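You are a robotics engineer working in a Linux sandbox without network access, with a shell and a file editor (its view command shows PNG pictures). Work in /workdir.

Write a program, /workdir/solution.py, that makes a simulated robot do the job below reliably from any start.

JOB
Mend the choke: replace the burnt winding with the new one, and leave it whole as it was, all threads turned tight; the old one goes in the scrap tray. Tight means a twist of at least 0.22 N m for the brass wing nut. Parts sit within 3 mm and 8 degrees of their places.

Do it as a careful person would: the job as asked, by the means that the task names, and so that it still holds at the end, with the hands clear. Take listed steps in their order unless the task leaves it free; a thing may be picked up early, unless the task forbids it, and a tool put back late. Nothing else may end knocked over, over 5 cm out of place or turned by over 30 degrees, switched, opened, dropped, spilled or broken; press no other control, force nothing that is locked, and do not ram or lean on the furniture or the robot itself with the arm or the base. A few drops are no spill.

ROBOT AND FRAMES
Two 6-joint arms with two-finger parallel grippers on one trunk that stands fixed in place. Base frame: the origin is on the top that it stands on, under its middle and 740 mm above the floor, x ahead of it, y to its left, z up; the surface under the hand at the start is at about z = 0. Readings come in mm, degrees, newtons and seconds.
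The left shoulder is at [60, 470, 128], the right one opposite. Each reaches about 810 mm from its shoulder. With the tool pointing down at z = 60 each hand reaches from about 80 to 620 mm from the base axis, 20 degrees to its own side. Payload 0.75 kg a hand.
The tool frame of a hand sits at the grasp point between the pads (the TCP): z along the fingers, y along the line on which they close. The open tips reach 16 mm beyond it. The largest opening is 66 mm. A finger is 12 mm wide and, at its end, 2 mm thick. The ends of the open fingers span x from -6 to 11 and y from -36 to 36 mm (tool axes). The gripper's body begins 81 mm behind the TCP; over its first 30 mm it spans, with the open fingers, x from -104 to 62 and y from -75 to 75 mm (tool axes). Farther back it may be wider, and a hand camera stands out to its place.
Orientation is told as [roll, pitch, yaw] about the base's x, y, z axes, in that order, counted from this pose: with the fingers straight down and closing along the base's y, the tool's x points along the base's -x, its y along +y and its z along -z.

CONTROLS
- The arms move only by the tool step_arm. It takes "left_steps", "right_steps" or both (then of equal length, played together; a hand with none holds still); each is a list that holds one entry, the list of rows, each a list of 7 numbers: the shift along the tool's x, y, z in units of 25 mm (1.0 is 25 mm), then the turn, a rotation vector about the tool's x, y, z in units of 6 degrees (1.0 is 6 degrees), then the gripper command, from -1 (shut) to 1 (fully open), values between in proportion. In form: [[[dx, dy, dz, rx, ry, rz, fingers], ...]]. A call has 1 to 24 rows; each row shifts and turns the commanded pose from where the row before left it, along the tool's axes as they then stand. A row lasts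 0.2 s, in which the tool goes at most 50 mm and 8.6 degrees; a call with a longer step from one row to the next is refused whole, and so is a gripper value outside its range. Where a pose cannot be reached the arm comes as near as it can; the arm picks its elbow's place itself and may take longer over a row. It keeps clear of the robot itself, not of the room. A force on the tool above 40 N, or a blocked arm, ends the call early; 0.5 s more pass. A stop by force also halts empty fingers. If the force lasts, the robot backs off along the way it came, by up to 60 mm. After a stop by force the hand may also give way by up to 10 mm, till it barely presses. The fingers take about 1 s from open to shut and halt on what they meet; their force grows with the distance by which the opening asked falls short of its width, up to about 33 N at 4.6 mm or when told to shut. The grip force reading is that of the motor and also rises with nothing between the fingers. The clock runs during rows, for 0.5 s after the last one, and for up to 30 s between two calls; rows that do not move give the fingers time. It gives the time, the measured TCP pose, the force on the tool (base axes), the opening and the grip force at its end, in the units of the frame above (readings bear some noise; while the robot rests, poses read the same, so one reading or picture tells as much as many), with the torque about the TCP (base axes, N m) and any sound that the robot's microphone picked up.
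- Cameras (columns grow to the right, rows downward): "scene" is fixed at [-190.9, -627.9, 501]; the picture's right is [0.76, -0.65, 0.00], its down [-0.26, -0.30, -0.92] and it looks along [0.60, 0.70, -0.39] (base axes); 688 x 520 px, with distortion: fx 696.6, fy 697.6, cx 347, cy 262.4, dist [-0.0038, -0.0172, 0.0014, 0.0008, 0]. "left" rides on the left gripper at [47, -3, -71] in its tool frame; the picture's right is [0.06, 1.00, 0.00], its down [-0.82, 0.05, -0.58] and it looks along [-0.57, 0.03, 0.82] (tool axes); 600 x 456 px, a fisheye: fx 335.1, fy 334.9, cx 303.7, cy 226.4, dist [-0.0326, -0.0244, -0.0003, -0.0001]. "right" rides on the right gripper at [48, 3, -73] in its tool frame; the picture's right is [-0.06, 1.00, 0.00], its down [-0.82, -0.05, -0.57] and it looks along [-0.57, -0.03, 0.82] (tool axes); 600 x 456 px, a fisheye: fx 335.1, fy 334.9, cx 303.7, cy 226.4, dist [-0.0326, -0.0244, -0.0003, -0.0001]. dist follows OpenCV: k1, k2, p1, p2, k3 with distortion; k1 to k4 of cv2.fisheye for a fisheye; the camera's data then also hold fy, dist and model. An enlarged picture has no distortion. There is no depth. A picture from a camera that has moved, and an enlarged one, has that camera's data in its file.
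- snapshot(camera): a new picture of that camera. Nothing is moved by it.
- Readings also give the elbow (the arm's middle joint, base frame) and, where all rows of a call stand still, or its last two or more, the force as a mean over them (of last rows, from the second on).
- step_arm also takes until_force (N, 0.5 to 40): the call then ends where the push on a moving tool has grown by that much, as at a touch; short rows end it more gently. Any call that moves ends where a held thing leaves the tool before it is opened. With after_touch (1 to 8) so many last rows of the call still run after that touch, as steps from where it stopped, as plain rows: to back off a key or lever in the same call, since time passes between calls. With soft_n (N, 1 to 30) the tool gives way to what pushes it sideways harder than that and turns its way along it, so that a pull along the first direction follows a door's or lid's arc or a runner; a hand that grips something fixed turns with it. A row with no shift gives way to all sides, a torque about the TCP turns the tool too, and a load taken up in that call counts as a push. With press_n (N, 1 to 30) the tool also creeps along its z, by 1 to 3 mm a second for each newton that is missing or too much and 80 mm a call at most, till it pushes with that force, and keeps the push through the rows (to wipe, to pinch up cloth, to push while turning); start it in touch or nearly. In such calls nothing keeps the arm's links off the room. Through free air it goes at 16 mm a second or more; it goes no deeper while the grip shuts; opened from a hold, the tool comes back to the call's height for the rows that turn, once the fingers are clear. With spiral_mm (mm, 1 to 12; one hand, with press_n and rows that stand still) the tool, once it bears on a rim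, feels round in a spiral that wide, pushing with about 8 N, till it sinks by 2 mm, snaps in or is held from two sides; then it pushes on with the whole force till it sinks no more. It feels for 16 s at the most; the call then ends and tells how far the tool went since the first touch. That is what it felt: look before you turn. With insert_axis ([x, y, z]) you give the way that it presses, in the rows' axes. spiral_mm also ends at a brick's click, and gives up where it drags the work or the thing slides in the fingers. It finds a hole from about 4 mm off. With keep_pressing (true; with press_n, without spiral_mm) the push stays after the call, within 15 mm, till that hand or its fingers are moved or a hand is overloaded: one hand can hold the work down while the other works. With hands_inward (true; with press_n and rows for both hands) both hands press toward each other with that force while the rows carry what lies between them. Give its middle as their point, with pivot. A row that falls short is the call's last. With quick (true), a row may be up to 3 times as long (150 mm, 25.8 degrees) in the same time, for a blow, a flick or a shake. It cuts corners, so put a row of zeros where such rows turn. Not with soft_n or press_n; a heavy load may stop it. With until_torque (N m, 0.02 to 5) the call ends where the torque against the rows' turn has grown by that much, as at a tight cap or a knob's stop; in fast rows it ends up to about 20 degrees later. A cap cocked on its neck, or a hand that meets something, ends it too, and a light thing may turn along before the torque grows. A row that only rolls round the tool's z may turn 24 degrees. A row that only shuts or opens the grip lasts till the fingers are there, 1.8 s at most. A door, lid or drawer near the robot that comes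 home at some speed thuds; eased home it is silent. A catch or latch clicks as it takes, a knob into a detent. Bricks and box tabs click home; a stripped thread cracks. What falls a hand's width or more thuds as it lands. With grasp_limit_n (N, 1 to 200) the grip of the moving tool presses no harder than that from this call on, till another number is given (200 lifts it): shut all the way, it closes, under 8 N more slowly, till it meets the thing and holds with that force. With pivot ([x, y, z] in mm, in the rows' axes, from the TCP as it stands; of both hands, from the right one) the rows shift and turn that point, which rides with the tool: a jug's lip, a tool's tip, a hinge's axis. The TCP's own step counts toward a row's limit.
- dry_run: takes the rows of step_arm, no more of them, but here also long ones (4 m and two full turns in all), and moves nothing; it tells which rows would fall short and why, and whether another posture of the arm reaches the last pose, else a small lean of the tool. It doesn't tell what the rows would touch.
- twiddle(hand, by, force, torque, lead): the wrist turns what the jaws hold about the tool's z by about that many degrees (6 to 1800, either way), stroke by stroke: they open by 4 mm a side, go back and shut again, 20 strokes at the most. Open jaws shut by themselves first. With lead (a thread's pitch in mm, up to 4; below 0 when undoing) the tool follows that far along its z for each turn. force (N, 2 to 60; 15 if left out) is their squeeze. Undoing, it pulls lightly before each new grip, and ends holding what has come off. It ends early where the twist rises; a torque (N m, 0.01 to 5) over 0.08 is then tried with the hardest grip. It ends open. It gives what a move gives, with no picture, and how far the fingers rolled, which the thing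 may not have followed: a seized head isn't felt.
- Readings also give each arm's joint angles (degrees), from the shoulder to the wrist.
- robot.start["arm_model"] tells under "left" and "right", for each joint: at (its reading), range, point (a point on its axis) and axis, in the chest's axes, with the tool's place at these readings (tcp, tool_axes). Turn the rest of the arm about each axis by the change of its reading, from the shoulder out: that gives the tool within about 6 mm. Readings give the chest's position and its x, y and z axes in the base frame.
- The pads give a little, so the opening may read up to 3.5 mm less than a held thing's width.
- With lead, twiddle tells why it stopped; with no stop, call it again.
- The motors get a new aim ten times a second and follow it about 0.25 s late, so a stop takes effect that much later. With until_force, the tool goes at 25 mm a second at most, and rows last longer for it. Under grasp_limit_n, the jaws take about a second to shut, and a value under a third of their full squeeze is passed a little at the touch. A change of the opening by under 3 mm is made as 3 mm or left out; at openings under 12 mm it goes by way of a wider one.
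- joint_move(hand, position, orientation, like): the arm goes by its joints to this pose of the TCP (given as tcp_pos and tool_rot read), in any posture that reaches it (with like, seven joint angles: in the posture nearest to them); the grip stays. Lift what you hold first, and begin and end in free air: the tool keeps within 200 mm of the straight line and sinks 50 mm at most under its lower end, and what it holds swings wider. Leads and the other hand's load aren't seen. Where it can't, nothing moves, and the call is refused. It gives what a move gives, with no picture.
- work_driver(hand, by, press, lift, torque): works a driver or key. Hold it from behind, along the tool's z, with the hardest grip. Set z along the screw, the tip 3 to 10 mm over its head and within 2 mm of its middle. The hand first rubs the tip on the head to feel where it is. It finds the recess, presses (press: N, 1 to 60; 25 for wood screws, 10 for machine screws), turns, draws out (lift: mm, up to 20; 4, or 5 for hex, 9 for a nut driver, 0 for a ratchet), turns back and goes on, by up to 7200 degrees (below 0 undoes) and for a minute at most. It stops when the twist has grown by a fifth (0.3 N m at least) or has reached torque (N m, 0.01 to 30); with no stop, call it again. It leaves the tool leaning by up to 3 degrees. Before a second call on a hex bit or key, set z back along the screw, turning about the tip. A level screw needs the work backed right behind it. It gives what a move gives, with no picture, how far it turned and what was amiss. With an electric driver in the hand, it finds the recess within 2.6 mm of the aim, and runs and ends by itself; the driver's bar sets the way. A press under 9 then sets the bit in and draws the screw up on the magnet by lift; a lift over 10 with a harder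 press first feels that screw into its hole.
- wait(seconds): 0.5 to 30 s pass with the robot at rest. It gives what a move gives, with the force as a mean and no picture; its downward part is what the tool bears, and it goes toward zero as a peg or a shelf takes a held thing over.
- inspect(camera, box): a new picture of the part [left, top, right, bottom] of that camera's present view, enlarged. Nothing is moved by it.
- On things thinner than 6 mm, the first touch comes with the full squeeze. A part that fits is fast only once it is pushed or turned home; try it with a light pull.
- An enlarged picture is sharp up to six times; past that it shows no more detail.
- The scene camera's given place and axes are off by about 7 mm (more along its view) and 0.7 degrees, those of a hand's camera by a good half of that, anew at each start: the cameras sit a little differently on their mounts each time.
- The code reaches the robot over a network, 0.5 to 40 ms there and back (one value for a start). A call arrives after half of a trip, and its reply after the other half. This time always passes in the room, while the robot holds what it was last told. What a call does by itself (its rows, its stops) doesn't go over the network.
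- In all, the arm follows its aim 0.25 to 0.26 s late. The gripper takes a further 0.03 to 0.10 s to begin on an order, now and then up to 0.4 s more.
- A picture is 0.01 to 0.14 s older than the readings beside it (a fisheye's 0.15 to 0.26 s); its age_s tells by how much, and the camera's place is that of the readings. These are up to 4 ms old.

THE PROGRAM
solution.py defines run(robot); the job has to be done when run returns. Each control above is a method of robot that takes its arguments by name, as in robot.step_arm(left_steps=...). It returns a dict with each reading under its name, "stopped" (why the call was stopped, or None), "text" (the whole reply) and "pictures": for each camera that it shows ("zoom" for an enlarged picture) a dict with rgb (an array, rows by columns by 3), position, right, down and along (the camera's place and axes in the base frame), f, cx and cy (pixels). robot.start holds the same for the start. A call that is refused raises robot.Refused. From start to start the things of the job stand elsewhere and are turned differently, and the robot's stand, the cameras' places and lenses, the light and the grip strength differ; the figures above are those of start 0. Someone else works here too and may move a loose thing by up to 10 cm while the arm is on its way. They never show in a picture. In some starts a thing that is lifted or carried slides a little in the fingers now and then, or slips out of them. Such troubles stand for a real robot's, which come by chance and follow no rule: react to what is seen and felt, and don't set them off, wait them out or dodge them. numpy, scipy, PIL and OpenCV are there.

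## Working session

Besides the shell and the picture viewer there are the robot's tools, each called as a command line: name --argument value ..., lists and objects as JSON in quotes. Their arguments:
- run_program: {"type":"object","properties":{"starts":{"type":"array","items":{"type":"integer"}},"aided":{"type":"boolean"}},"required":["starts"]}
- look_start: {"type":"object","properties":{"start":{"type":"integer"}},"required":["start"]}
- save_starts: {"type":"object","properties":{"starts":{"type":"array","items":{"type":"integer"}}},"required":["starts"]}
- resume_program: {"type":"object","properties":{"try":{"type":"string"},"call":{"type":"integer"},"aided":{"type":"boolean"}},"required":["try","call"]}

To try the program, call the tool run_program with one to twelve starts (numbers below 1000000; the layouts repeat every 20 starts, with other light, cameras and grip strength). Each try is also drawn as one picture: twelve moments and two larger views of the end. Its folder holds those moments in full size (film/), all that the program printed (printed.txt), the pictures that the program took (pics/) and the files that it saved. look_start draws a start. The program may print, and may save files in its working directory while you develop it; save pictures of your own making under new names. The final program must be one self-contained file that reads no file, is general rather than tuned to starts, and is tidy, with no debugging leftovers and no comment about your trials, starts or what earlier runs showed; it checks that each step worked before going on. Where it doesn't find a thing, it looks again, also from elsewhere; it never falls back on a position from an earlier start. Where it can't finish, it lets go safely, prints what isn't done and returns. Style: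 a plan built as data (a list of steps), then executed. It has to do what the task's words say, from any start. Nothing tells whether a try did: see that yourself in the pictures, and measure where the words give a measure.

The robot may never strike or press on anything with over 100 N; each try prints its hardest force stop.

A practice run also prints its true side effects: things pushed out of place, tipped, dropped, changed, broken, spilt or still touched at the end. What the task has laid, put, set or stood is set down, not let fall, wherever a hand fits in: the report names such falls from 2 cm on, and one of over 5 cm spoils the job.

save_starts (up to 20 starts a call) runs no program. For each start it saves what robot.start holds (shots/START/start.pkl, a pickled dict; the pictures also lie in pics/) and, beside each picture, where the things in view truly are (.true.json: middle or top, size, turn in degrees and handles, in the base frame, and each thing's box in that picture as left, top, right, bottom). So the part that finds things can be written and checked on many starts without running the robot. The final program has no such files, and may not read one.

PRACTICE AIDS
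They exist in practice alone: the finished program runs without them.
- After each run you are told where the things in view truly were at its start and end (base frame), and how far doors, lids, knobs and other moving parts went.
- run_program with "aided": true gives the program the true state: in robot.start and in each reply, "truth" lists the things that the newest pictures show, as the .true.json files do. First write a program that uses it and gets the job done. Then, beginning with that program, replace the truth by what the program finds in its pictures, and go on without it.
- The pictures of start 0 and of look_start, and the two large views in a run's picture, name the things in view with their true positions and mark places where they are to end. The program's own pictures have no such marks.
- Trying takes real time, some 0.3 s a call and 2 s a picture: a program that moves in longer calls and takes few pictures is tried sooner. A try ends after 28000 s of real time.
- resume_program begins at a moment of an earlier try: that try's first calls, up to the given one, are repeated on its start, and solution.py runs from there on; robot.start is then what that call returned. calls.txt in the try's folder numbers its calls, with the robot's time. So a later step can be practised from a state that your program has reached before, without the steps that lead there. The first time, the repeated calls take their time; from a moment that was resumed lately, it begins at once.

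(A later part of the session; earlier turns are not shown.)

View /tmp/m.png

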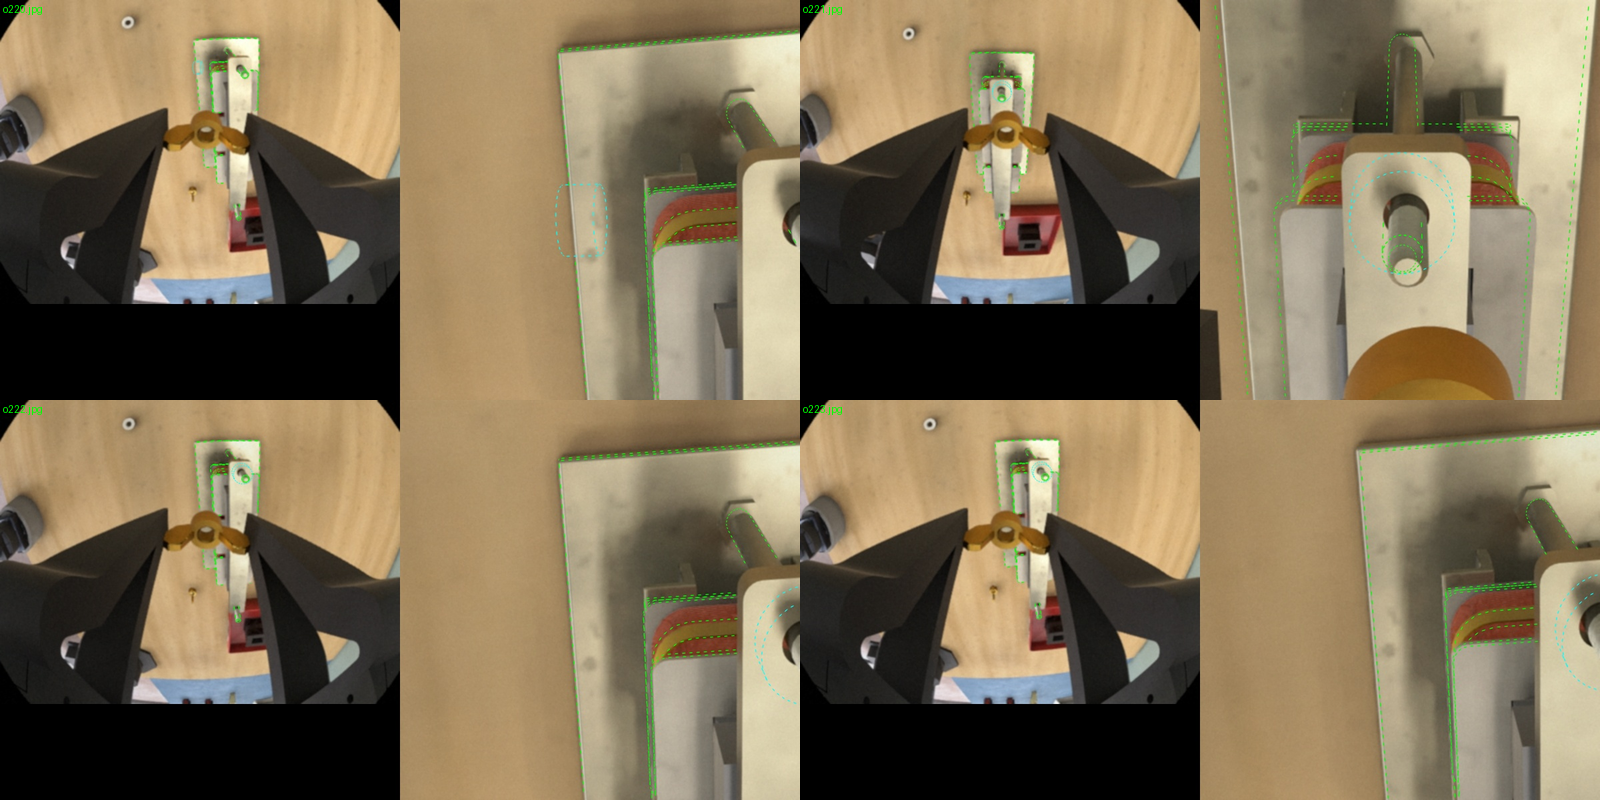

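```bash
cd /workdir; wc -l src/*.py final_v1.py; cmp solution.py final_v1.py && echo same
```

```text
   176 src/a_geometry.py
    80 src/b_shapes.py
   367 src/c_vision.py
   283 src/d_arm.py
   173 src/e_plan.py
   828 src/f_job.py
  1782 final_v1.py
  3689 total
same
```

```bash
cd /workdir; cat src/f_job.py
```

```text
# ---------------------------------------------------------------- knowing where things are

UPRIGHT = [pose(yaw=yaw) for yaw in range(-180, 0, 15)]
LIKELY, SURE = 0.55, 0.66               # shares of a part's edges found in the pictures
TABLE = list(table_grid((220, 330, 440, 550), (-330, -165, 0, 165, 330)))


class Bench:
    """The two hands and what they know of the table.  The choke anchors all places."""

    def __init__(self, robot):
        self.robot, self.errors = robot, Errors()
        self.hands = [Hand(robot, name, self.errors) for name in ('left', 'right')]
        self.parts = make_parts()
        self.choke = None

    def things(self, *but):
        things = [(p.shape, p.where()) for p in self.parts.values() if not p.lost and p not in but]
        return things if self.choke is None or CORE in but else things + [(CORE, self.choke)]

    def seated(self, part):
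        """Whether the part is on its leg, its pins or its studs."""
        if part.lost or part.seat is None:
            return False
        miss = inv(self.choke @ part.seat) @ part.where()
        return norm(miss[:2, 3]) < 6 and tilt_of(miss) < 7 and -5 < miss[2, 3] < part.free_z - part.seat[2, 3]

    def aboard(self):
        return [part for part in self.parts.values() if self.seated(part) and not part.hand]

    def at_goal(self, part):
        """Whether the part is where it is to end: the burnt winding in the tray, any other on the choke."""
        if part.shape is not BURNT_WINDING:
            return self.seated(part)
        return (abs(apply(inv(self.parts['tray'].T) @ part.T, part.shape.middle)) < [62, 37, 35]).all()

    def blinds(self, hand, *but):
        return [hand.blind()] + [(shape, T, 0.0) for shape, T in self.things(*but)]

    def doubt(self, hand):
        """How the hand's pose depends on the filter's state, and how unsure it is."""
        H = self.errors.sensitivity(hand.index, hand.tool(), hand.chain.forward(hand.q)[1])
        return H, H @ self.errors.P @ H.T + spread(0.5, 0.5, 0.5, 0.2, 0.2, 0.3)

    def correct(self, hand, sight, seen, noise):
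        """Takes in that the choke was seen at this pose."""
        T = hand.tool()
        self.errors.update(self.doubt(hand)[0], gap(self.choke @ inv(seen) @ T, T), noise)
        sight.camera = hand.tool() @ hand.mount

    def locate(self, hand, sight, searches=1):
        """Corrects the hand's place by the choke in its pictures; tells whether the choke was seen."""
        T = hand.tool()
        moved = 0 if hand.seen_from is None else norm(gap(T, hand.seen_from) * [1, 1, 1, 2, 2, 2])
        self.errors.loosen(hand.index, T, 0.3 + min(1.0, moved / 150), 0.06 + min(0.2, moved / 800))
        hand.seen_from = T
        fit = sight.fit(CORE, self.choke, pose(T[:3, 3]), self.doubt(hand)[1], self.blinds(hand, CORE), searches)
        note('  locate', fit.score, fit.amount, fit.offset)
        if fit.score < 0.52 + max(0, 40 - fit.amount) / 100 or fit.amount < 15:
            return False
        noise = np.linalg.inv(fit.information + np.eye(6) * 1e-4) + spread(0.1, 0.1, 0.1, 0.08, 0.08, 0.08)
        self.correct(hand, sight, fit.T, noise)
        return True

    def find_choke(self, hand, sight):
        """Seeks the choke in the whole picture: it may be new to us, or have been moved."""
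        first = self.choke is None
        if first:
            aboard = {p: p.seat for p in self.parts.values() if p.seat is not None and p.shape is not NEW_WINDING}
        else:
            aboard = {p: inv(self.choke) @ p.T for p in self.aboard()}
        whole = Shape(CORE.solids + [Solid(apply(T, solid.corners), solid.weight, solid.tone)
                                     for p, T in aboard.items() for solid in p.shape.solids])
        seen = sight.find(whole, UPRIGHT, self.blinds(hand, CORE, *aboard), 10, 3)
        if seen is None:
            return False
        if seen[:3, 0] @ ([0, -1, 0] if first else self.choke[:3, 0]) < 0:
            seen = seen @ pose(yaw=180)
        miss = None if first else gap(self.choke @ inv(seen) @ hand.tool(), hand.tool())
        if first or miss @ np.linalg.solve(self.doubt(hand)[1] + spread(1, 1, 2, 0.5, 0.5, 0.5), miss) > 25:
            self.choke = flat(seen)
            self.errors.P[:6, :6] += spread(1.5, 1.5, 0, 0, 0, 0.5)
            for part, T in aboard.items():
                part.T, part.lost = self.choke @ T, False
            note('choke at', self.choke[:3, 3], yaw_of(self.choke))
        self.correct(hand, sight, seen, spread(2, 2, 2, 0.6, 0.6, 0.6))
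        return self.locate(hand, sight, 2)

    def find_new(self, hand, sight):
        """Seeks the things not yet seen on the table, and makes sure of them in enlarged pictures."""
        for part in self.parts.values():
            blinds = self.blinds(hand, part)
            T = sight.find(part.shape, UPRIGHT, blinds) if part.T is None else None
            if T is not None:
                close = Sight(sight.views[0], sight.camera)
                hand.zoom(close, apply(T, part.shape.middle), 25 + 2 * part.shape.radius)
                fits = [close.fit(part.shape, T, T, spread(2, 2, 2, 0.7, 0.7, 5), blinds) for T in part.twins(T)]
                fit = max(fits, key=lambda f: f.score)
                note('  found', part.name, np.array([f.score for f in fits]), fit.amount, sight=close, job=self, hand=hand, part=part, fit=fit)
                if fit.score > 0.6 and fit.amount > 8:
                    part.T, part.lost = fit.T, False

    def measure(self, hand, sight, part):
        T, seated = part.where(), self.seated(part)
        if not part.hand and not seated and (part.aloft() or tilt_of(T) > 4 or tilt_of(hand.tool()) < 174):
            pivot, doubt = pose(apply(T, part.shape.middle)), spread(3, 3, 3, 2, 2, 3)
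        elif part.shape is BUSH:
            shift, tilt = (2, 3) if part.hand else (1, 0.6) if seated else (3, 0.6)
            pivot, doubt = T, spread(shift, shift, 1.2, tilt, tilt, 0.01)
        elif part.hand:
            pivot, doubt = hand.tool() @ pose([0, 0, 10]), spread(1.5, 0.6, 1.5, 1.2, 4, 1.2)
        elif seated and part.shape is NUT:
            T = pose([*(self.choke @ part.seat)[:2, 3], T[2, 3]], yaw=yaw_of(T))
            pivot, doubt = T, spread(0.2, 0.2, 1.2, 0.3, 0.3, 9)
        elif seated:
            pivot, doubt = T, spread(0.8, 0.8, 1.2, 0.7, 0.7, 1)
        else:
            pivot, doubt = T, spread(3, 3, 1.5, 0.6, 0.6, 5)
        blinds = self.blinds(hand, part)
        fit = sight.fit(part.shape, T, pivot, doubt, blinds, 2)
        if fit.score < 0.6:
            wide = sight.fit(part.shape, T, pivot, doubt * 9, blinds, 4)
            fit = wide if wide.score > fit.score + 0.1 else fit
        note('  see', part.name, fit.score, fit.amount, fit.offset, sight=sight, job=self, hand=hand, part=part, fit=fit)
        if fit.score < 0.42 or fit.amount < 8:
            part.lost = not part.hand
            raise Again(f'the {part.name} is not seen at its place')
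        part.T = fit.T
        if part.hand:
            part.held = inv(hand.tool()) @ fit.T

    def observe(self, hand, part, close=True, at_choke=False):
        """Looks at the choke and at a part, and corrects what is known of the hand and the part."""
        if hand.part and not self.holds(hand):
            raise Again(f'the {part.name} has slipped out')
        sight = hand.look()
        if close:
            point = apply(part.where(), part.shape.middle)
            if part.shape.radius > 50:
                point = point - hand.tool()[:3, 0] * (part.shape.radius - 25)
            hand.zoom(sight, point, min(100, 40 + 2 * part.shape.radius))
        at_choke = at_choke or part.aloft() and not part.hand
        if not self.locate(hand, sight) and at_choke and not self.locate(hand, sight, 4):
            raise Again('the choke is not seen at its place')
        self.measure(hand, sight, part)
        return sight

    def glance(self, hand, sight, part, T):
        """How well a part fits the pictures right at this pose."""
        fit = sight.fit(part.shape, T, T, spread(1, 1, 1.2, 0.7, 0.7, 1), self.blinds(hand, part))
        note('  glance', part.name, fit.score, fit.amount, fit.offset)
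        return fit

    def tell_apart(self, hand, sight, part):
        """Makes sure from close by that a part does not lie the other way that looks much the same."""
        for twin in () if self.seated(part) else part.twins(part.T)[1:]:
            if self.glance(hand, sight, part, twin).score > self.glance(hand, sight, part, part.T).score + 0.06:
                part.T = twin
                raise Again(f'the {part.name} lies another way')

    def holds(self, hand):
        """Whether the fingers are still shut on their part; if not, it is lost."""
        part = hand.part
        width = part.width(inv(part.held))
        if hand.opening < min(width - 6, 0.6 * width):
            self.let_go(part)
            part.lost = True
        return not part.lost

    def let_go(self, part):
        hand = part.hand
        hand.load = 0.0
        hand.relax()
        part.T, part.hand, hand.part = part.where(), None, None
        hand.fingers(part.opening(inv(part.held)))

    # ---- going about

    def way(self, hand, start, goal, ground, part, held):
        """Postures that carry a part from start to goal, or None.  Between the table and the choke's middle
        it goes square to the choke's side, and rises or sinks beside it."""
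        body = np.vstack([hand_points(part.width(inv(held))), apply(held, part.shape.points)])
        stops = [start, goal]
        for order in (1, -1):
            tool = hand.tool(stops[::order][0])
            here, there = [inv(self.choke) @ hand.tool(q) @ held for q in (start, goal)[::order]]
            if norm(here[:2, 3]) < 40 and norm(there[:2, 3]) > 70 and there[2, 3] < 60:
                side = np.sign(there[1, 3])
                out = 80 - (side * apply(here, part.shape.points)[:, 1]).min()
                high = pose(self.choke[:3, 1] * side * out) @ tool
                low = raised(high, max(ground.lack(apply(high, body), 14) + 11, 35 - part.shape.bottom(here)))
                beside = [hand.solve(T) for T in (high, low)[::order]]
                if all(q is not None and q[2] > 20 + 40 * part.kg for q in beside):
                    stops[1:1] = beside
        legs = [route(hand, a, b, ground, body) for a, b in zip(stops, stops[1:])]
        return None if None in legs else sum(legs, [])

    def travel(self, hand, tool):
        """Takes the hand, with what it holds, over everything to that pose."""
        for other in self.hands:
            if other is not hand:
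                self.rest(other)
        hand.resting = False
        self.fly(hand, tool)

    def fly(self, hand, tool):
        part, goal, ground = hand.part, hand.posture(tool), Ground(self.things(hand.part))
        if part:
            way = self.way(hand, hand.q, goal, ground, part, part.held)
        else:
            way = route(hand, hand.q, goal, ground, hand_points(hand.opening), 55)
        if way is None:
            raise Again(f'the {hand.name} hand finds no way')
        hand.drive(way, 18 if part else 28)

    def rest(self, hand):
        if not hand.resting:
            self.fly(hand, pose([340, 360 * hand.side, 230], DOWN))
            hand.resting = True

    def lookout(self, hand, point, swing, back, z):
        """The pose, or the nearest one within easy reach, from which the hand looks at a point from so
        far back; with no swing it looks away from its shoulder."""
        shoulder = hand.chain.points[1][:2]
        out = point[:2] - shoulder
        yaw = math.degrees(math.atan2(out[1], out[0])) + swing * hand.side
        out = out - back * turn([0, 0, yaw])[:2, 0]
        return pose([*(shoulder + out * np.clip(norm(out), 285, 500) / norm(out)), z], turn([0, 0, yaw]) @ DOWN)

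    def scan(self, hand, tool):
        """Takes a picture from this pose, and corrects the hand's place by the choke if it shows."""
        self.travel(hand, tool)
        if not hand.part:
            hand.fingers(OPEN)
        sight = hand.look()
        sight.shows_choke = self.choke is not None and self.locate(hand, sight, 3) or self.find_choke(hand, sight)
        return sight

    def sweep(self, points, back=20):
        """Looks at each point, from three sides in turn; yields the hand and its sight."""
        for point, swing in zip(points, cycle((0, 50, -40))):
            hands = [h for h in self.hands if h.part] or self.hands
            hand = min(hands, key=lambda h: norm(h.chain.points[1] - point))
            tool = self.lookout(hand, point, swing, back, 225)
            if hand.solve(tool) is not None:
                yield hand, self.scan(hand, tool)

    def rummage(self, part, points, last):
        """Likely poses of a lost part, by pictures of these points."""
        evidence = [Evidence(sight, self.blinds(hand)) for hand, sight in self.sweep(points)]
        ground = Ground(self.things(*[hand.part for hand in self.hands]), 5)
        return Rummage(evidence, part.shape, ground).poses(last) if evidence else [last]

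    def leads(self, part):
        """Yields lists of guesses at a lost part: round about its last pose, right there, anywhere on the table."""
        def around(T):
            guesses = self.rummage(part, [apply(T, part.shape.middle)] * 3, T)
            near = part.seat is not None and norm(gap(guesses[0], self.choke)[:2]) < STUD_X + 30
            return guesses + [self.choke @ part.seat] if near else guesses
        yield around(part.T)
        yield [part.T]
        yield from map(around, self.rummage(part, TABLE, part.T))

    def examine(self, part, guesses):
        """Looks closely at the first guess; gives the score and the pose of the one that fits best."""
        point, looks = apply(guesses[0], part.shape.middle), []
        for hand, sight in self.sweep([point] * 3):
            hand.zoom(sight, point, 30 + 2 * part.shape.radius)
            looks.append((sight, self.blinds(hand)))
        best = max((polish(looks, part.shape, T) for T in guesses), key=lambda found: found[0])
        score, T = max((polish(looks, part.shape, T) for T in part.twins(best[1])), key=lambda found: found[0])
        note('  examined', part.name, best[0], score, sight=looks[-1][0] if looks else None, job=self, hand=hand if looks else None, part=part, fit=Fit(T, None), looks=looks)
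        return score, T

    def seek(self, part):
        """The score and the pose of the first sure sighting of a lost part, else of the first likely one."""
        sightings = []
        for guesses in self.leads(part):
            sightings.append(self.examine(part, guesses))
            if sightings[-1][0] > SURE:
                return sightings[-1]
        return max(sightings, key=lambda found: found[0] > LIKELY)

    def look_round(self):
        """Makes sure of the choke's place, then finds whatever is lost."""
        near = HUB[:3, 3] if self.choke is None else self.choke[:3, 3]
< truncated lines 287-516 >
...   def fit_in(self, part, T):
        """Lowers a part onto the choke, minding that what it is to rest on is still there.  Where it catches,
        it is aimed a little to the other side."""
        hand, over, aim = part.hand, self.over(part, T), np.eye(4)
        base = max((other for other in self.aboard() if part.covers(other)), key=lambda p: p.T[2, 3], default=None)
        stages = [part.free_z - 7, T[2, 3]] if part.free_z - T[2, 3] > 10 else [T[2, 3]]
        self.travel(hand, over @ inv(part.held))
        fit = base and self.glance(hand, self.observe(hand, part, at_choke=True), base, base.T)
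        if fit and fit.amount > 24 and fit.score < 0.48:
            self.confirm(base)
            self.travel(hand, over @ inv(part.held))
        for _ in range(4):
            self.line_up(part, aim @ over)
            if all(self.lower(part, aim @ T, z) < 3.2 for z in stages):
                self.release(part)
                if base and part.T[2, 3] < T[2, 3] - 4.8:
                    self.confirm(base)
                return
            astray = gap(part.where(), aim @ T)[:3] * [1, 1, 0]
            aim = pose(-0.4 * astray / norm(astray))
            hand.settle(over @ inv(part.held), 1.0, 6, False, 3)
        raise Again(f'the {part.name} does not go in')

    def set_down(self, part, T):
        hand, tray = part.hand, self.parts['tray']
        self.travel(hand, self.over(part, T, 48) @ inv(part.held))
        sight = self.observe(hand, part)
        if part.shape.bottom(T) > 1:
            in_tray = inv(tray.T) @ T
            self.measure(hand, sight, tray)
            T = raised(flat(tray.T @ in_tray), T[2, 3])
        hand.drive([hand.posture(raised(T, 9) @ inv(part.held))], 10)
        if self.lower(part, T, T[2, 3] - 1) > 6:
            raise Again(f'something is in the way of the {part.name}')
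        self.release(part, tilt_of(T) > 5)

    def release(self, part, tipping=False):
        hand = part.hand
        self.let_go(part)
        hand.drive([hand.posture(self.hover(hand, part, part.T, inv(part.held)))], 10)
        if tipping:
            part.lost = True
            raise Again(f'the {part.name} has been turned over')
        self.observe(hand, part)

    def drag(self, part):
        """Draws a part along the table with the finger tips pressed on its top."""
        hand, tool, shift = self.plan_drag(part)
        note('drag', part.name, hand.name, part.T[:3, 3], shift, 'lean', 180 - tilt_of(tool))
        touch = inv(part.T) @ tool
        hand.fingers(0)
        self.travel(hand, raised(tool, 15))
        self.observe(hand, part)
        tool = part.T @ touch
        hand.settle(raised(tool, 6), 1.0)
        hand.drive([hand.posture(tool)], 5, False)
        try:
            hand.load = -0.5 - part.kg
            hand.drive([hand.posture(pose(shift * (1 + LAG / norm(shift))) @ tool)], 5, False)
        finally:
            hand.load, part.T, part.lost = 0.0, pose(shift) @ part.T, True
            hand.drive([hand.posture(raised(hand.tool(), 25))], 8, False)
        raise Again(f'the {part.name} has been dragged')

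    def bring(self, part, goals, there):
        """Moves a part till it is there."""
        for _ in range(5):
            if not part.hand and there():
                return
            move = self.plan_move(part, goals)
            if move is None and part.hand:
                raise Again(f'there is no room for the {part.name}')
            if move is None:
                self.drag(part)
            hand, grip, T = move
            note('move', part.name, hand.name, T[:3, 3], yaw_of(T), 'slant', tilt_of(T), 'lean', 180 - tilt_of(part.where() @ grip), 180 - tilt_of(T @ grip))
            if not part.hand:
                self.pick(part, hand, grip)
                self.lift(part)
            (self.fit_in if part.aloft(T) else self.set_down)(part, T)
        raise Again(f'the {part.name} does not get to its place')

    # ---- the wing nuts

    def nut_hand(self, nut):
        """Brings the hand that reaches it best over a nut."""
        options = [(hand, grip, hand.solve(self.hover(hand, nut, nut.T, grip)))
                   for hand, grip in product(self.hands, nut.grips)]
        options = [option for option in options if option[2] is not None]
        if not options:
            raise Failed(f'no hand reaches the {nut.name}')
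        hand, grip, _ = max(options, key=lambda o: o[2][2] - abs(o[2][5]) / 100)
        hand.fingers(ROUND_NUT)
        self.travel(hand, self.hover(hand, nut, nut.T, grip))
        self.observe(hand, nut)
        return hand

    def straddle(self, hand, nut, way, grips):
        """Shuts the fingers on the nut; tells how far the wrist can then turn that way."""
        hand.fingers(ROUND_NUT)
        options = [(hand.solve(nut.T @ grip), grip) for grip in grips]
        options = [(q, grip) for q, grip in options if q is not None and abs(q[5]) < 162]
        if not options:
            raise Again(f'the {hand.name} hand cannot reach the {nut.name}')
        q, grip = max(options, key=lambda o: o[0][5] * hand.side * way)
        if abs(q[5] - hand.q[5]) > 12:
            hand.roll((hand.q[5] - q[5]) * hand.side, ROUND_NUT)
            self.observe(hand, nut, False)
        stud = (self.choke @ nut.seat)[:2, 3]
        self.grasp(hand, nut, pose([*stud, nut.T[2, 3]], yaw=yaw_of(nut.T)) @ grip, 0.8)
        if not (10 < hand.opening < 14 if grips is HUB_GRIPS else hand.opening > 27.5):
            raise Again(f'the fingers missed the {nut.name}')
        return min(180.0, 168 + hand.q[5] * hand.side * way)

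    def stroke(self, hand, nut, by, play=0.0, **options):
        """Turns the nut by the wrist; tells whether the twist stopped it."""
        before, opening = hand.q[5], hand.opening
        stopped = hand.roll(by, 0, **options)
        turned = (before - hand.q[5]) * hand.side - play
        nut.T = nut.T @ pose([0, 0, -turned / 360], yaw=-turned)
        nut.undone -= turned / 360
        note('  stroke', by, turned, hand.q[5], hand.opening, hand.torque, nut.T[2, 3])
        if hand.opening < opening - 6:
            raise Again(f'the fingers slid off the {nut.name}')
        return stopped

    def gives_way(self, hand):
        """Pulls lightly at what the hand grips; tells whether it came along."""
        before = hand.tool()
        for far in (6, 11):
            hand.drive([hand.posture(raised(before, far))], 5, False)
            note('  pull', hand.tool()[2, 3] - before[2, 3])
            if hand.tool()[2, 3] > before[2, 3] + 2.2:
                return True
        hand.relax()
        return False

    def leave(self, hand, nut):
        hand.relax()
        hand.fingers(ROUND_NUT)
        hand.drive([hand.posture(hand.ease(raised(hand.tool(), 26)))], 10)
        self.observe(hand, nut)

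    # ---- the steps

    def survey(self):
        """Learns how the cameras sit and how the arms truly stand, and finds the things."""
        for hand in self.hands:
            for tool in (None, pose([340, 360 * hand.side, 230], DOWN), pose([220, 200 * hand.side, 230], DOWN)):
                if tool is not None:
                    self.travel(hand, tool)
                if hand.find_mount():
                    break
            else:
                raise Failed(f'the {hand.name} camera does not show its fingers')
        if self.choke is None and not any(self.find_choke(hand, hand.look()) for hand in self.hands):
            self.look_round()
        for hand in self.hands[::-1]:
            seen = 0
            for swing, back, z in ((55, 110, 220), (0, 110, 205), (30, 70, 195), (45, 140, 235), (15, 90, 235)):
                tool = self.lookout(hand, self.choke[:3, 3], swing, back, z)
                if seen < 3 and hand.solve(tool) is not None:
                    sight = self.scan(hand, tool)
                    if seen:
                        self.find_new(hand, sight)
                    seen += sight.shows_choke
            if seen < 2:
                raise Again(f'the {hand.name} hand does not see the choke')
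        if any(part.lost for part in self.parts.values()):
            self.look_round()

    def undo(self, nut):
        """Turns a nut off its stud; ends holding it."""
        if nut.hand or not self.seated(nut):
            return
        hand = self.nut_hand(nut)
        if nut.undone < 1.5:
            self.stroke(hand, nut, -self.straddle(hand, nut, -1, HUB_GRIPS), -PLAY)
        for _ in range(30):
            self.stroke(hand, nut, -self.straddle(hand, nut, -1, WING_GRIPS))
            if nut.undone > THREAD_Z - NUT_Z + 0.5:
                before, nut.undone = hand.tool(), nut.undone - 0.9
                if self.gives_way(hand):
                    nut.T[2, 3] = min(nut.T[2, 3], THREAD_Z)
                    hand.part, nut.hand, nut.held = nut, hand, inv(before) @ nut.T
                    return self.lift(nut)
        raise Failed(f'the {nut.name} does not come off')

    def park(self, part):
        if part.shape is NUT:
            self.undo(part)
        low = 30 if part.free_z > LEG_TOP else 55
        self.bring(part, [], lambda: apply(part.T, part.shape.points)[:, 2].max() < low)

    def scrap(self, part):
        tray = flat(self.parts['tray'].T)
        self.bring(part, [tray @ pose([0, 0, 4], yaw=yaw) for yaw in (0, 180, 90, -90)], lambda: self.at_goal(part))

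    def seat(self, part):
        """Puts a part in its place on the choke, a nut on top of its thread; first parks whatever is in the way."""
        def in_place():
            miss = inv(seat) @ part.T
            return norm(miss[:2, 3]) < 2.5 and -4.8 - thread < miss[2, 3] < 2.8 and tilt_of(miss) < 4
        thread = (THREAD_Z - NUT_Z) * (part.shape is NUT)
        seat = raised(self.choke @ part.seat, thread)
        for other in sorted(self.parts.values(), key=lambda p: (not p.hand, -p.T[2, 3])):
            if other is not part and not in_place() and (other.hand or other.aloft() and other.covers(part)):
                self.park(other)
        yaws = (0, 180, 90, -90) if part.shape in (NUT, BUSH) else (0, 180)
        self.bring(part, [seat @ pose(yaw=yaw) for yaw in yaws], in_place)

    def run_down(self, nut):
        """Turns a nut down till it is just short of its bush, so that the bar stays level."""
        hand = self.nut_hand(nut)
        for _ in range(24):
            if nut.T[2, 3] < NUT_Z + 2.6:
                return self.leave(hand, nut)
            self.stroke(hand, nut, self.straddle(hand, nut, 1, WING_GRIPS), until_torque=0.15)
        raise Failed(f'the {nut.name} does not run down its thread')

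    def twist_up(self, hand, nut, torque):
        """Turns a nut down till the twist rises, then on in small steps till the wrist reads that torque."""
        for _ in range(14):
            room = self.straddle(hand, nut, 1, HUB_GRIPS)
            end = hand.q[5] - room * hand.side
            if self.stroke(hand, nut, room - 20, pace=8, until_torque=0.2):
                nut.T = nut.T @ pose(yaw=PLAY)
                while (hand.q[5] - end) * hand.side > 0:
                    self.stroke(hand, nut, np.clip((torque + 0.15 - hand.torque[2]) / 0.1, 1.5, 4))
                    if hand.torque[2] > torque:
                        return
        raise Failed(f'the {nut.name} does not get tight')

    def snug(self, nut):
        """Turns a nut down till the bar bears on both nuts, then eases it, so that the other can level the bar."""
        hand = self.nut_hand(nut)
        self.twist_up(hand, nut, 0.2)
        self.stroke(hand, nut, -min(150, self.straddle(hand, nut, -1, HUB_GRIPS)), -PLAY / 2)
        self.leave(hand, nut)

    def tighten(self, nut):
        hand = self.nut_hand(nut)
        self.twist_up(hand, nut, TIGHT)
        nut.undone = 0.0
        self.leave(hand, nut)
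        if nut.T[2, 3] > NUT_Z + 3:
            raise Again(f'the {nut.name} is not down on its bush')

    def clear(self):
        """Sets down whatever a hand still holds, and takes both hands away."""
        for hand in self.hands:
            if hand.part:
                self.park(hand.part)
        for hand in sorted(self.hands, key=lambda h: h.resting):
            hand.fingers(max(hand.opening, 50))
            self.rest(hand)

    def recover(self):
        """Frees the hands from whatever was broken off, and looks round."""
        for hand in self.hands:
            part = hand.part
            if part and self.holds(hand) and self.seated(part):
                self.lower(part, part.where(), part.seat[2, 3])
                self.let_go(part)
            if not hand.part and hand.grip == -1:
                hand.fingers(50)
        self.look_round()

    def carry_out(self, plan):
        """Does the steps in turn.  After a trouble it looks round, then takes up the step again, or goes back
        to an earlier one whose part has left its place."""
        self.done, troubles, shaken = 0, [0] * len(plan), False
        while self.done < len(plan):
            try:
                if shaken:
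                    self.recover()
                    for k, (step, *names) in enumerate(plan[:self.done]):
                        if step in ('scrap', 'seat') and not self.at_goal(self.parts[names[0]]):
                            self.done = min(self.done, k)
                step, *names = plan[self.done]
                note('STEP', step, *names)
                getattr(self, step)(*[self.parts[name] for name in names])
                self.done, shaken = self.done + 1, False
            except (Again, np.linalg.LinAlgError, self.robot.Refused) as trouble:
                note('AGAIN', trouble)
                troubles[self.done] += 1
                shaken = plan[self.done] != ('survey',)
                if troubles[self.done] == 12:
                    raise Failed(trouble) from None


PLAN = [('survey',),
        ('undo', 'left nut'), ('park', 'left nut'), ('park', 'left bush'),
        ('undo', 'right nut'), ('park', 'right nut'), ('park', 'right bush'),
        ('park', 'bar'), ('park', 'yoke'), ('scrap', 'burnt winding'),
        ('seat', 'new winding'), ('seat', 'yoke'), ('seat', 'bar'), ('check', 'new winding'),
        ('seat', 'left bush'), ('seat', 'left nut'), ('run_down', 'left nut'),
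        ('seat', 'right bush'), ('seat', 'right nut'), ('run_down', 'right nut'), ('snug', 'right nut'),
        ('tighten', 'left nut'), ('tighten', 'right nut'), ('tighten', 'left nut'),
        ('check', 'new winding', 'burnt winding'), ('clear',)]


def run(robot):
    job = Job(robot)
    try:
        job.carry_out(PLAN)
        print('The choke is mended.')
    except Exception as why:            # whatever went wrong, the hands have to be freed
        print(f'Stopped: {why}.  Not done:', ', '.join(' '.join(step) for step in PLAN[job.done:]))
        try:
            job.carry_out([('clear',)])
        except Failed as why:
            print(f'The hands are not clear: {why}.')
```

```bash
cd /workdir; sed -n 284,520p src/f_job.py
```

```text
    def look_round(self):
        """Makes sure of the choke's place, then finds whatever is lost."""
        near = HUB[:3, 3] if self.choke is None else self.choke[:3, 3]
        points = [near] * 3 + sorted(TABLE, key=lambda p: norm(p - near))
        if not any(sight.shows_choke for _, sight in self.sweep(points)):
            raise Failed('the choke is not to be seen')
        for part in self.parts.values():
            if part.T is None:
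                for hand, sight in self.sweep(points):
                    self.find_new(hand, sight)
                    if not part.lost:
                        break
            elif part.lost:
                score, T = self.seek(part)
                if score > LIKELY:
                    part.found(T)
            if part.lost:
                raise Failed(f'the {part.name} is not to be seen')

    def confirm(self, part):
        """Seeks a part that does not show where it was put; it counts as there unless it is found elsewhere."""
        part.lost = True
        score, T = self.seek(part)
        away = norm(apply(T, part.shape.middle) - apply(part.T, part.shape.middle))
        if score > SURE and away > 5 + np.ptp(part.shape.points, axis=0).min() / 2:
            part.found(T)
            raise Again(f'the {part.name} has left its place')
        if score < LIKELY:
            print(f'The {part.name} is not clearly seen in its place, nor anywhere else.')
        part.lost = False

    def check(self, *parts):
        """Looks from the side whether these parts are still where they were put."""
        unseen = list(parts)
        while unseen:
            part = unseen[0]
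            point = apply(part.T, part.shape.middle)
            for hand, sight in self.sweep([point] * 3, 110):
                hand.zoom(sight, point, 230)
                note('  check', part.name, sight=sight, job=self, hand=hand, part=part, fit=Fit(part.T, None))
                fits = [self.glance(hand, sight, other, other.T) for other in unseen]
                unseen = [other for other, fit in zip(unseen, fits) if fit.score < 0.64 or fit.amount < 10]
                if part not in unseen:
                    break
            else:
                self.confirm(unseen.pop(0))


# ---------------------------------------------------------------- the job

TIGHT = 0.5         # N m as the wrist reads it: the 0.22 asked for, the joint's friction and a margin
PLAY = 22.0         # so far the fingers slide round a tight nut's hub till they meet its wings
LAG = 10.0          # so far a dragged part stays behind the hand's command


class Job(Bench):
    def over(self, part, T, height=14):
        """The part's pose just clear above T.  On the choke it is levelled, lest it jam on a stud."""
        if not part.aloft(T):
            return raised(T, height)
        low, least = min(apply(T, part.shape.points), key=lambda p: p[2]), 8
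        if tilt_of(T) < 25:
            least += 2 * (T[2, 3] - low[2])
            T = pose(low, turn(np.degrees(np.cross(T[:3, 2], [0, 0, 1])))) @ pose(-low) @ T
        return raised(T, max(least, part.free_z + 5 - low[2]))

    def hover(self, hand, part, T, grip):
        """The tool's pose with its tips just above the part."""
        tool = T @ grip
        up = upward(tool[:3, 1])
        return hand.ease(pose(up * (((apply(T, part.shape.points) - apply(tool, TIPS)) @ up).max() + 11)) @ tool)

    def reach(self, hand, tools, ground):
        """The hand's postures at these poses; None if it lacks reach or its forearm room."""
        found = []
        for tool in tools:
            found.append(hand.solve(tool))
            if found[-1] is None or ground.lack(hand.chain.forearm(found[-1]), 40) > -8:
                return None
        return np.array(found)

    def postures(self, hand, grip, part, T, ground, height=14):
        """The hand's postures at the part, above it and with it lifted; None if it lacks reach or room."""
        if not ground.admits(T @ grip, part.opening(grip), 8):
            return None
        return self.reach(hand, (T @ grip, self.hover(hand, part, T, grip), self.over(part, T, height) @ grip), ground)

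    def takes(self, part, T, grips, ground):
        """The ways to take the part at T, as (hand, grip, postures), the easiest first."""
        def awkward(grip, Q):
            return (norm(apply(grip, TIPS) - apply(part.grips[0], TIPS)) - tilt_of(T @ grip) + abs(Q[:, 5]).max() / 8
                    + 1.5 * max(0, 50 - Q[:, 2].min()) - 20 * ground.admits(T @ grip, part.opening(grip), 16))
        found = [(hand, grip, self.postures(hand, grip, part, T, ground)) for hand, grip in product(self.hands, grips)]
        return sorted((take for take in found if take[2] is not None), key=lambda take: awkward(*take[1:]))

    def choose(self, part, takes, T, ground):
        """Of these takes, the hand and grip that best bring the part to T, or None."""
        options, on_table = [], part.shape.bottom(T) < 1
        for hand, grip, there in takes:
            here = self.postures(hand, grip, part, T, ground, 48)
            if here is None or on_table and (here[0, 2] < 48 or not ground.admits(T @ grip, part.opening(grip), 22)):
                continue
            if self.way(hand, there[-1], here[-1], ground, part, inv(grip)) is not None:
                Q = np.vstack([there, here])
                cost = abs(Q[0, 5] - Q[-1, 5]) + abs(Q[:, 5]).max() + 4 * max(0, 45 - Q[:, 2].min())
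                options.append((cost, hand, grip))
        return min(options, key=lambda o: o[0])[1:] if options else None

    def spots(self, part, ground, hands):
        """Free places on the table for a part within the reach of these hands, the nearest first."""
        places, near, found = table_grid(np.arange(190, 521, 15), np.arange(-330, 331, 15)), part.where(), []
        reaches = [norm((places - hand.chain.points[1])[:, :2], axis=1) for hand in hands]
        reach, cramped = np.max(reaches, 0), np.min(reaches, 0) < 270
        along, across = apply(inv(self.choke), places)[:, :2].T
        shunned = across > -70 if part.shape.radius > 30 else (abs(along) < 120) & (abs(across) < 135)
        for yaw in (0, 180, 90, -90):
            R = turn([0, 0, yaw_of(near) + yaw])
            P = places[:, None] + part.shape.points[::3] @ R.T
            free = (ground.height(P, 44).max(1) == 0) & (P[..., 0].min(1) > 150) & (reach < 545)
            between_arms = (abs(P[..., 1]).min(1) < 70) & (places[:, 0] < 300) & (len(hands) == 1)
            cost = norm(places - near[:3, 3], axis=1) + abs(yaw) / 3 + 3 * np.maximum(0, reach - 490)
            cost += 1000 * between_arms + 80 * shunned + 150 * cramped
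            found += [(c, pose(p, R)) for c, p in zip(cost[free], places[free])]
        return [T for _, T in sorted(found, key=lambda f: f[0])]

    def plan_move(self, part, goals):
        """A hand, a grip and where to take the part: to the first goal that can be reached, or else to a
        free place on the table from which it can go on.  None if there is no such move."""
        ground = Ground(self.things(part))
        if part.hand:
            takes = [(part.hand, inv(part.held), part.hand.q[None])]
        else:
            takes = self.takes(part, part.T, part.grips, ground)
        for T in goals:
            choice = self.choose(part, takes, T, ground)
            if choice:
                return (*choice, T)
        ends = [take[:2] for T in goals for take in self.takes(part, T, part.grips, ground)]
        if not part.hand:
            takes += self.takes(part, part.T, part.odd_grips(ground), ground)
        for hand in dict.fromkeys(take[0] for take in takes):
            onward = [end for end in ends if end[0] is hand] or ends or [(hand, grip) for grip in part.grips]
            spots = list(islice((T for T in self.spots(part, ground, {hand, onward[0][0]})
                                 if any(self.postures(*end, part, T, ground) is not None for end in onward)), 80))
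            for take, spot in product((take for take in takes if take[0] is hand), spots):
                for T in part.landings(spot, take[1]):
                    if self.choose(part, [take], T, ground):
                        return (*take[:2], T)
        return None

    def plan_drag(self, part):
        """A hand, where it touches a part that no hand can lift where it lies, and the shift to a better place."""
        ground, P = Ground(self.things(part)), part.shape.points
        P = apply(part.T, P.clip(P.min(0) + [3, 3, 0], P.max(0) - [3, 3, 0]))
        touches = [tool for tool in part.touches() if ground.admits(tool, 0, 8)]
        for leans, far, yaw in product(([0], [24, -24]), range(50, 171, 30), range(0, 360, 30)):
            shift = (self.choke @ pose(yaw=yaw))[:3, 0] * far
            path = P + np.linspace(0, shift, far // 3)[:, None]
            blocked = ground.height(path, 0) > P[:, 2] + 2
            if (blocked & ~blocked[0]).any() or path[-1, :, 0].min() < 130:
                continue
            if self.takes(part, pose(shift) @ part.T, part.odd_grips(Ground([]), leans), ground):
                for tool, hand in product(touches, self.hands):
                    tools = [pose(step) @ tool for step in np.linspace(0, shift * (1 + LAG / far), far // 20 + 2)]
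                    if (all(ground.admits(T, 0, 8) for T in tools)
                            and self.reach(hand, tools + [raised(tool, 25)], ground) is not None):
                        return hand, tool, shift
        raise Again(f'no hand can take the {part.name}')

    def grasp(self, hand, part, tool, tolerance):
        if not hand.settle(tool, tolerance, tries=5) and not hand.settle(tool, 0.9, tries=10):
            raise Again(f'the {hand.name} hand does not come to rest at the {part.name}')
        hand.fingers(0)
        note('  shut', hand.opening)

    def pick(self, part, hand, grip):
        hand.fingers(part.opening(grip))
        self.travel(hand, self.hover(hand, part, part.T, grip))
        for _ in range(3):
            self.tell_apart(hand, self.observe(hand, part), part)
            miss = gap(hand.tool(), self.hover(hand, part, part.T, grip))
            if norm(miss[:2]) < 2 and abs(miss[5]) < 3:
                break
            hand.settle(self.hover(hand, part, part.T, grip), 1.0)
        hand.settle(part.T @ grip, 1.0)
        self.observe(hand, part)
        self.grasp(hand, part, part.T @ grip, 0.5)
        if not -5.5 < hand.opening - part.width(grip) < 2:
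            hand.fingers(part.opening(grip))
            raise Again(f'the fingers missed the {part.name}')
        hand.part, part.hand, part.held = part, hand, inv(hand.tool()) @ part.T

    def lift(self, part):
        """Lifts a part straight up till it is seen to be free."""
        hand, start = part.hand, part.where()
        hand.load = part.kg
        for _ in range(3):
            goal, grip = self.over(part, start), inv(part.held)
            hand.drive([hand.posture(goal @ grip)], 6, False)
            hand.settle(goal @ grip, 1.5, 6, False, 3)
            self.observe(hand, part)
            if not part.aloft(start) or part.shape.bottom(part.T) > part.free_z - 0.5:
                return
            if part.T[2, 3] < start[2, 3] + 2:
                break
        self.lower(part, start, start[2, 3])
        self.release(part)
        raise Again(f'the {part.name} does not come free')

    def line_up(self, part, over):
        hand = part.hand
        for _ in range(6):
            self.observe(hand, part, at_choke=True)
            miss = gap(part.where(), over)
            note('  line up', miss)
            swing = 0 if part.shape in (NUT, BUSH) else math.radians(abs(miss[5])) * part.shape.radius
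            if norm(miss[:2]) + swing < 0.5 and norm(miss[3:5]) < 1.2:
                break
            hand.settle(over @ inv(part.held), 0.35)

    def lower(self, part, T, z):
        """Lowers the part over T till its underside is at z or it bears on something; tells what is left."""
        hand, beyond, left = part.hand, 1.0, math.inf
        for _ in range(3):
            hand.drive([hand.posture(raised(T, z - beyond - T[2, 3]) @ inv(part.held))], 5, False)
            before, left = left, part.where()[2, 3] - z
            note('  lowered', z, gap(part.where(), T))
            if left < 0.5 or left > before - 0.5:
                break
            beyond += min(left + 0.5, 2.5)
        return left

    def fit_in(self, part, T):
        """Lowers a part onto the choke, minding that what it is to rest on is still there.  Where it catches,
        it is aimed a little to the other side."""
        hand, over, aim = part.hand, self.over(part, T), np.eye(4)
        base = max((other for other in self.aboard() if part.covers(other)), key=lambda p: p.T[2, 3], default=None)
```

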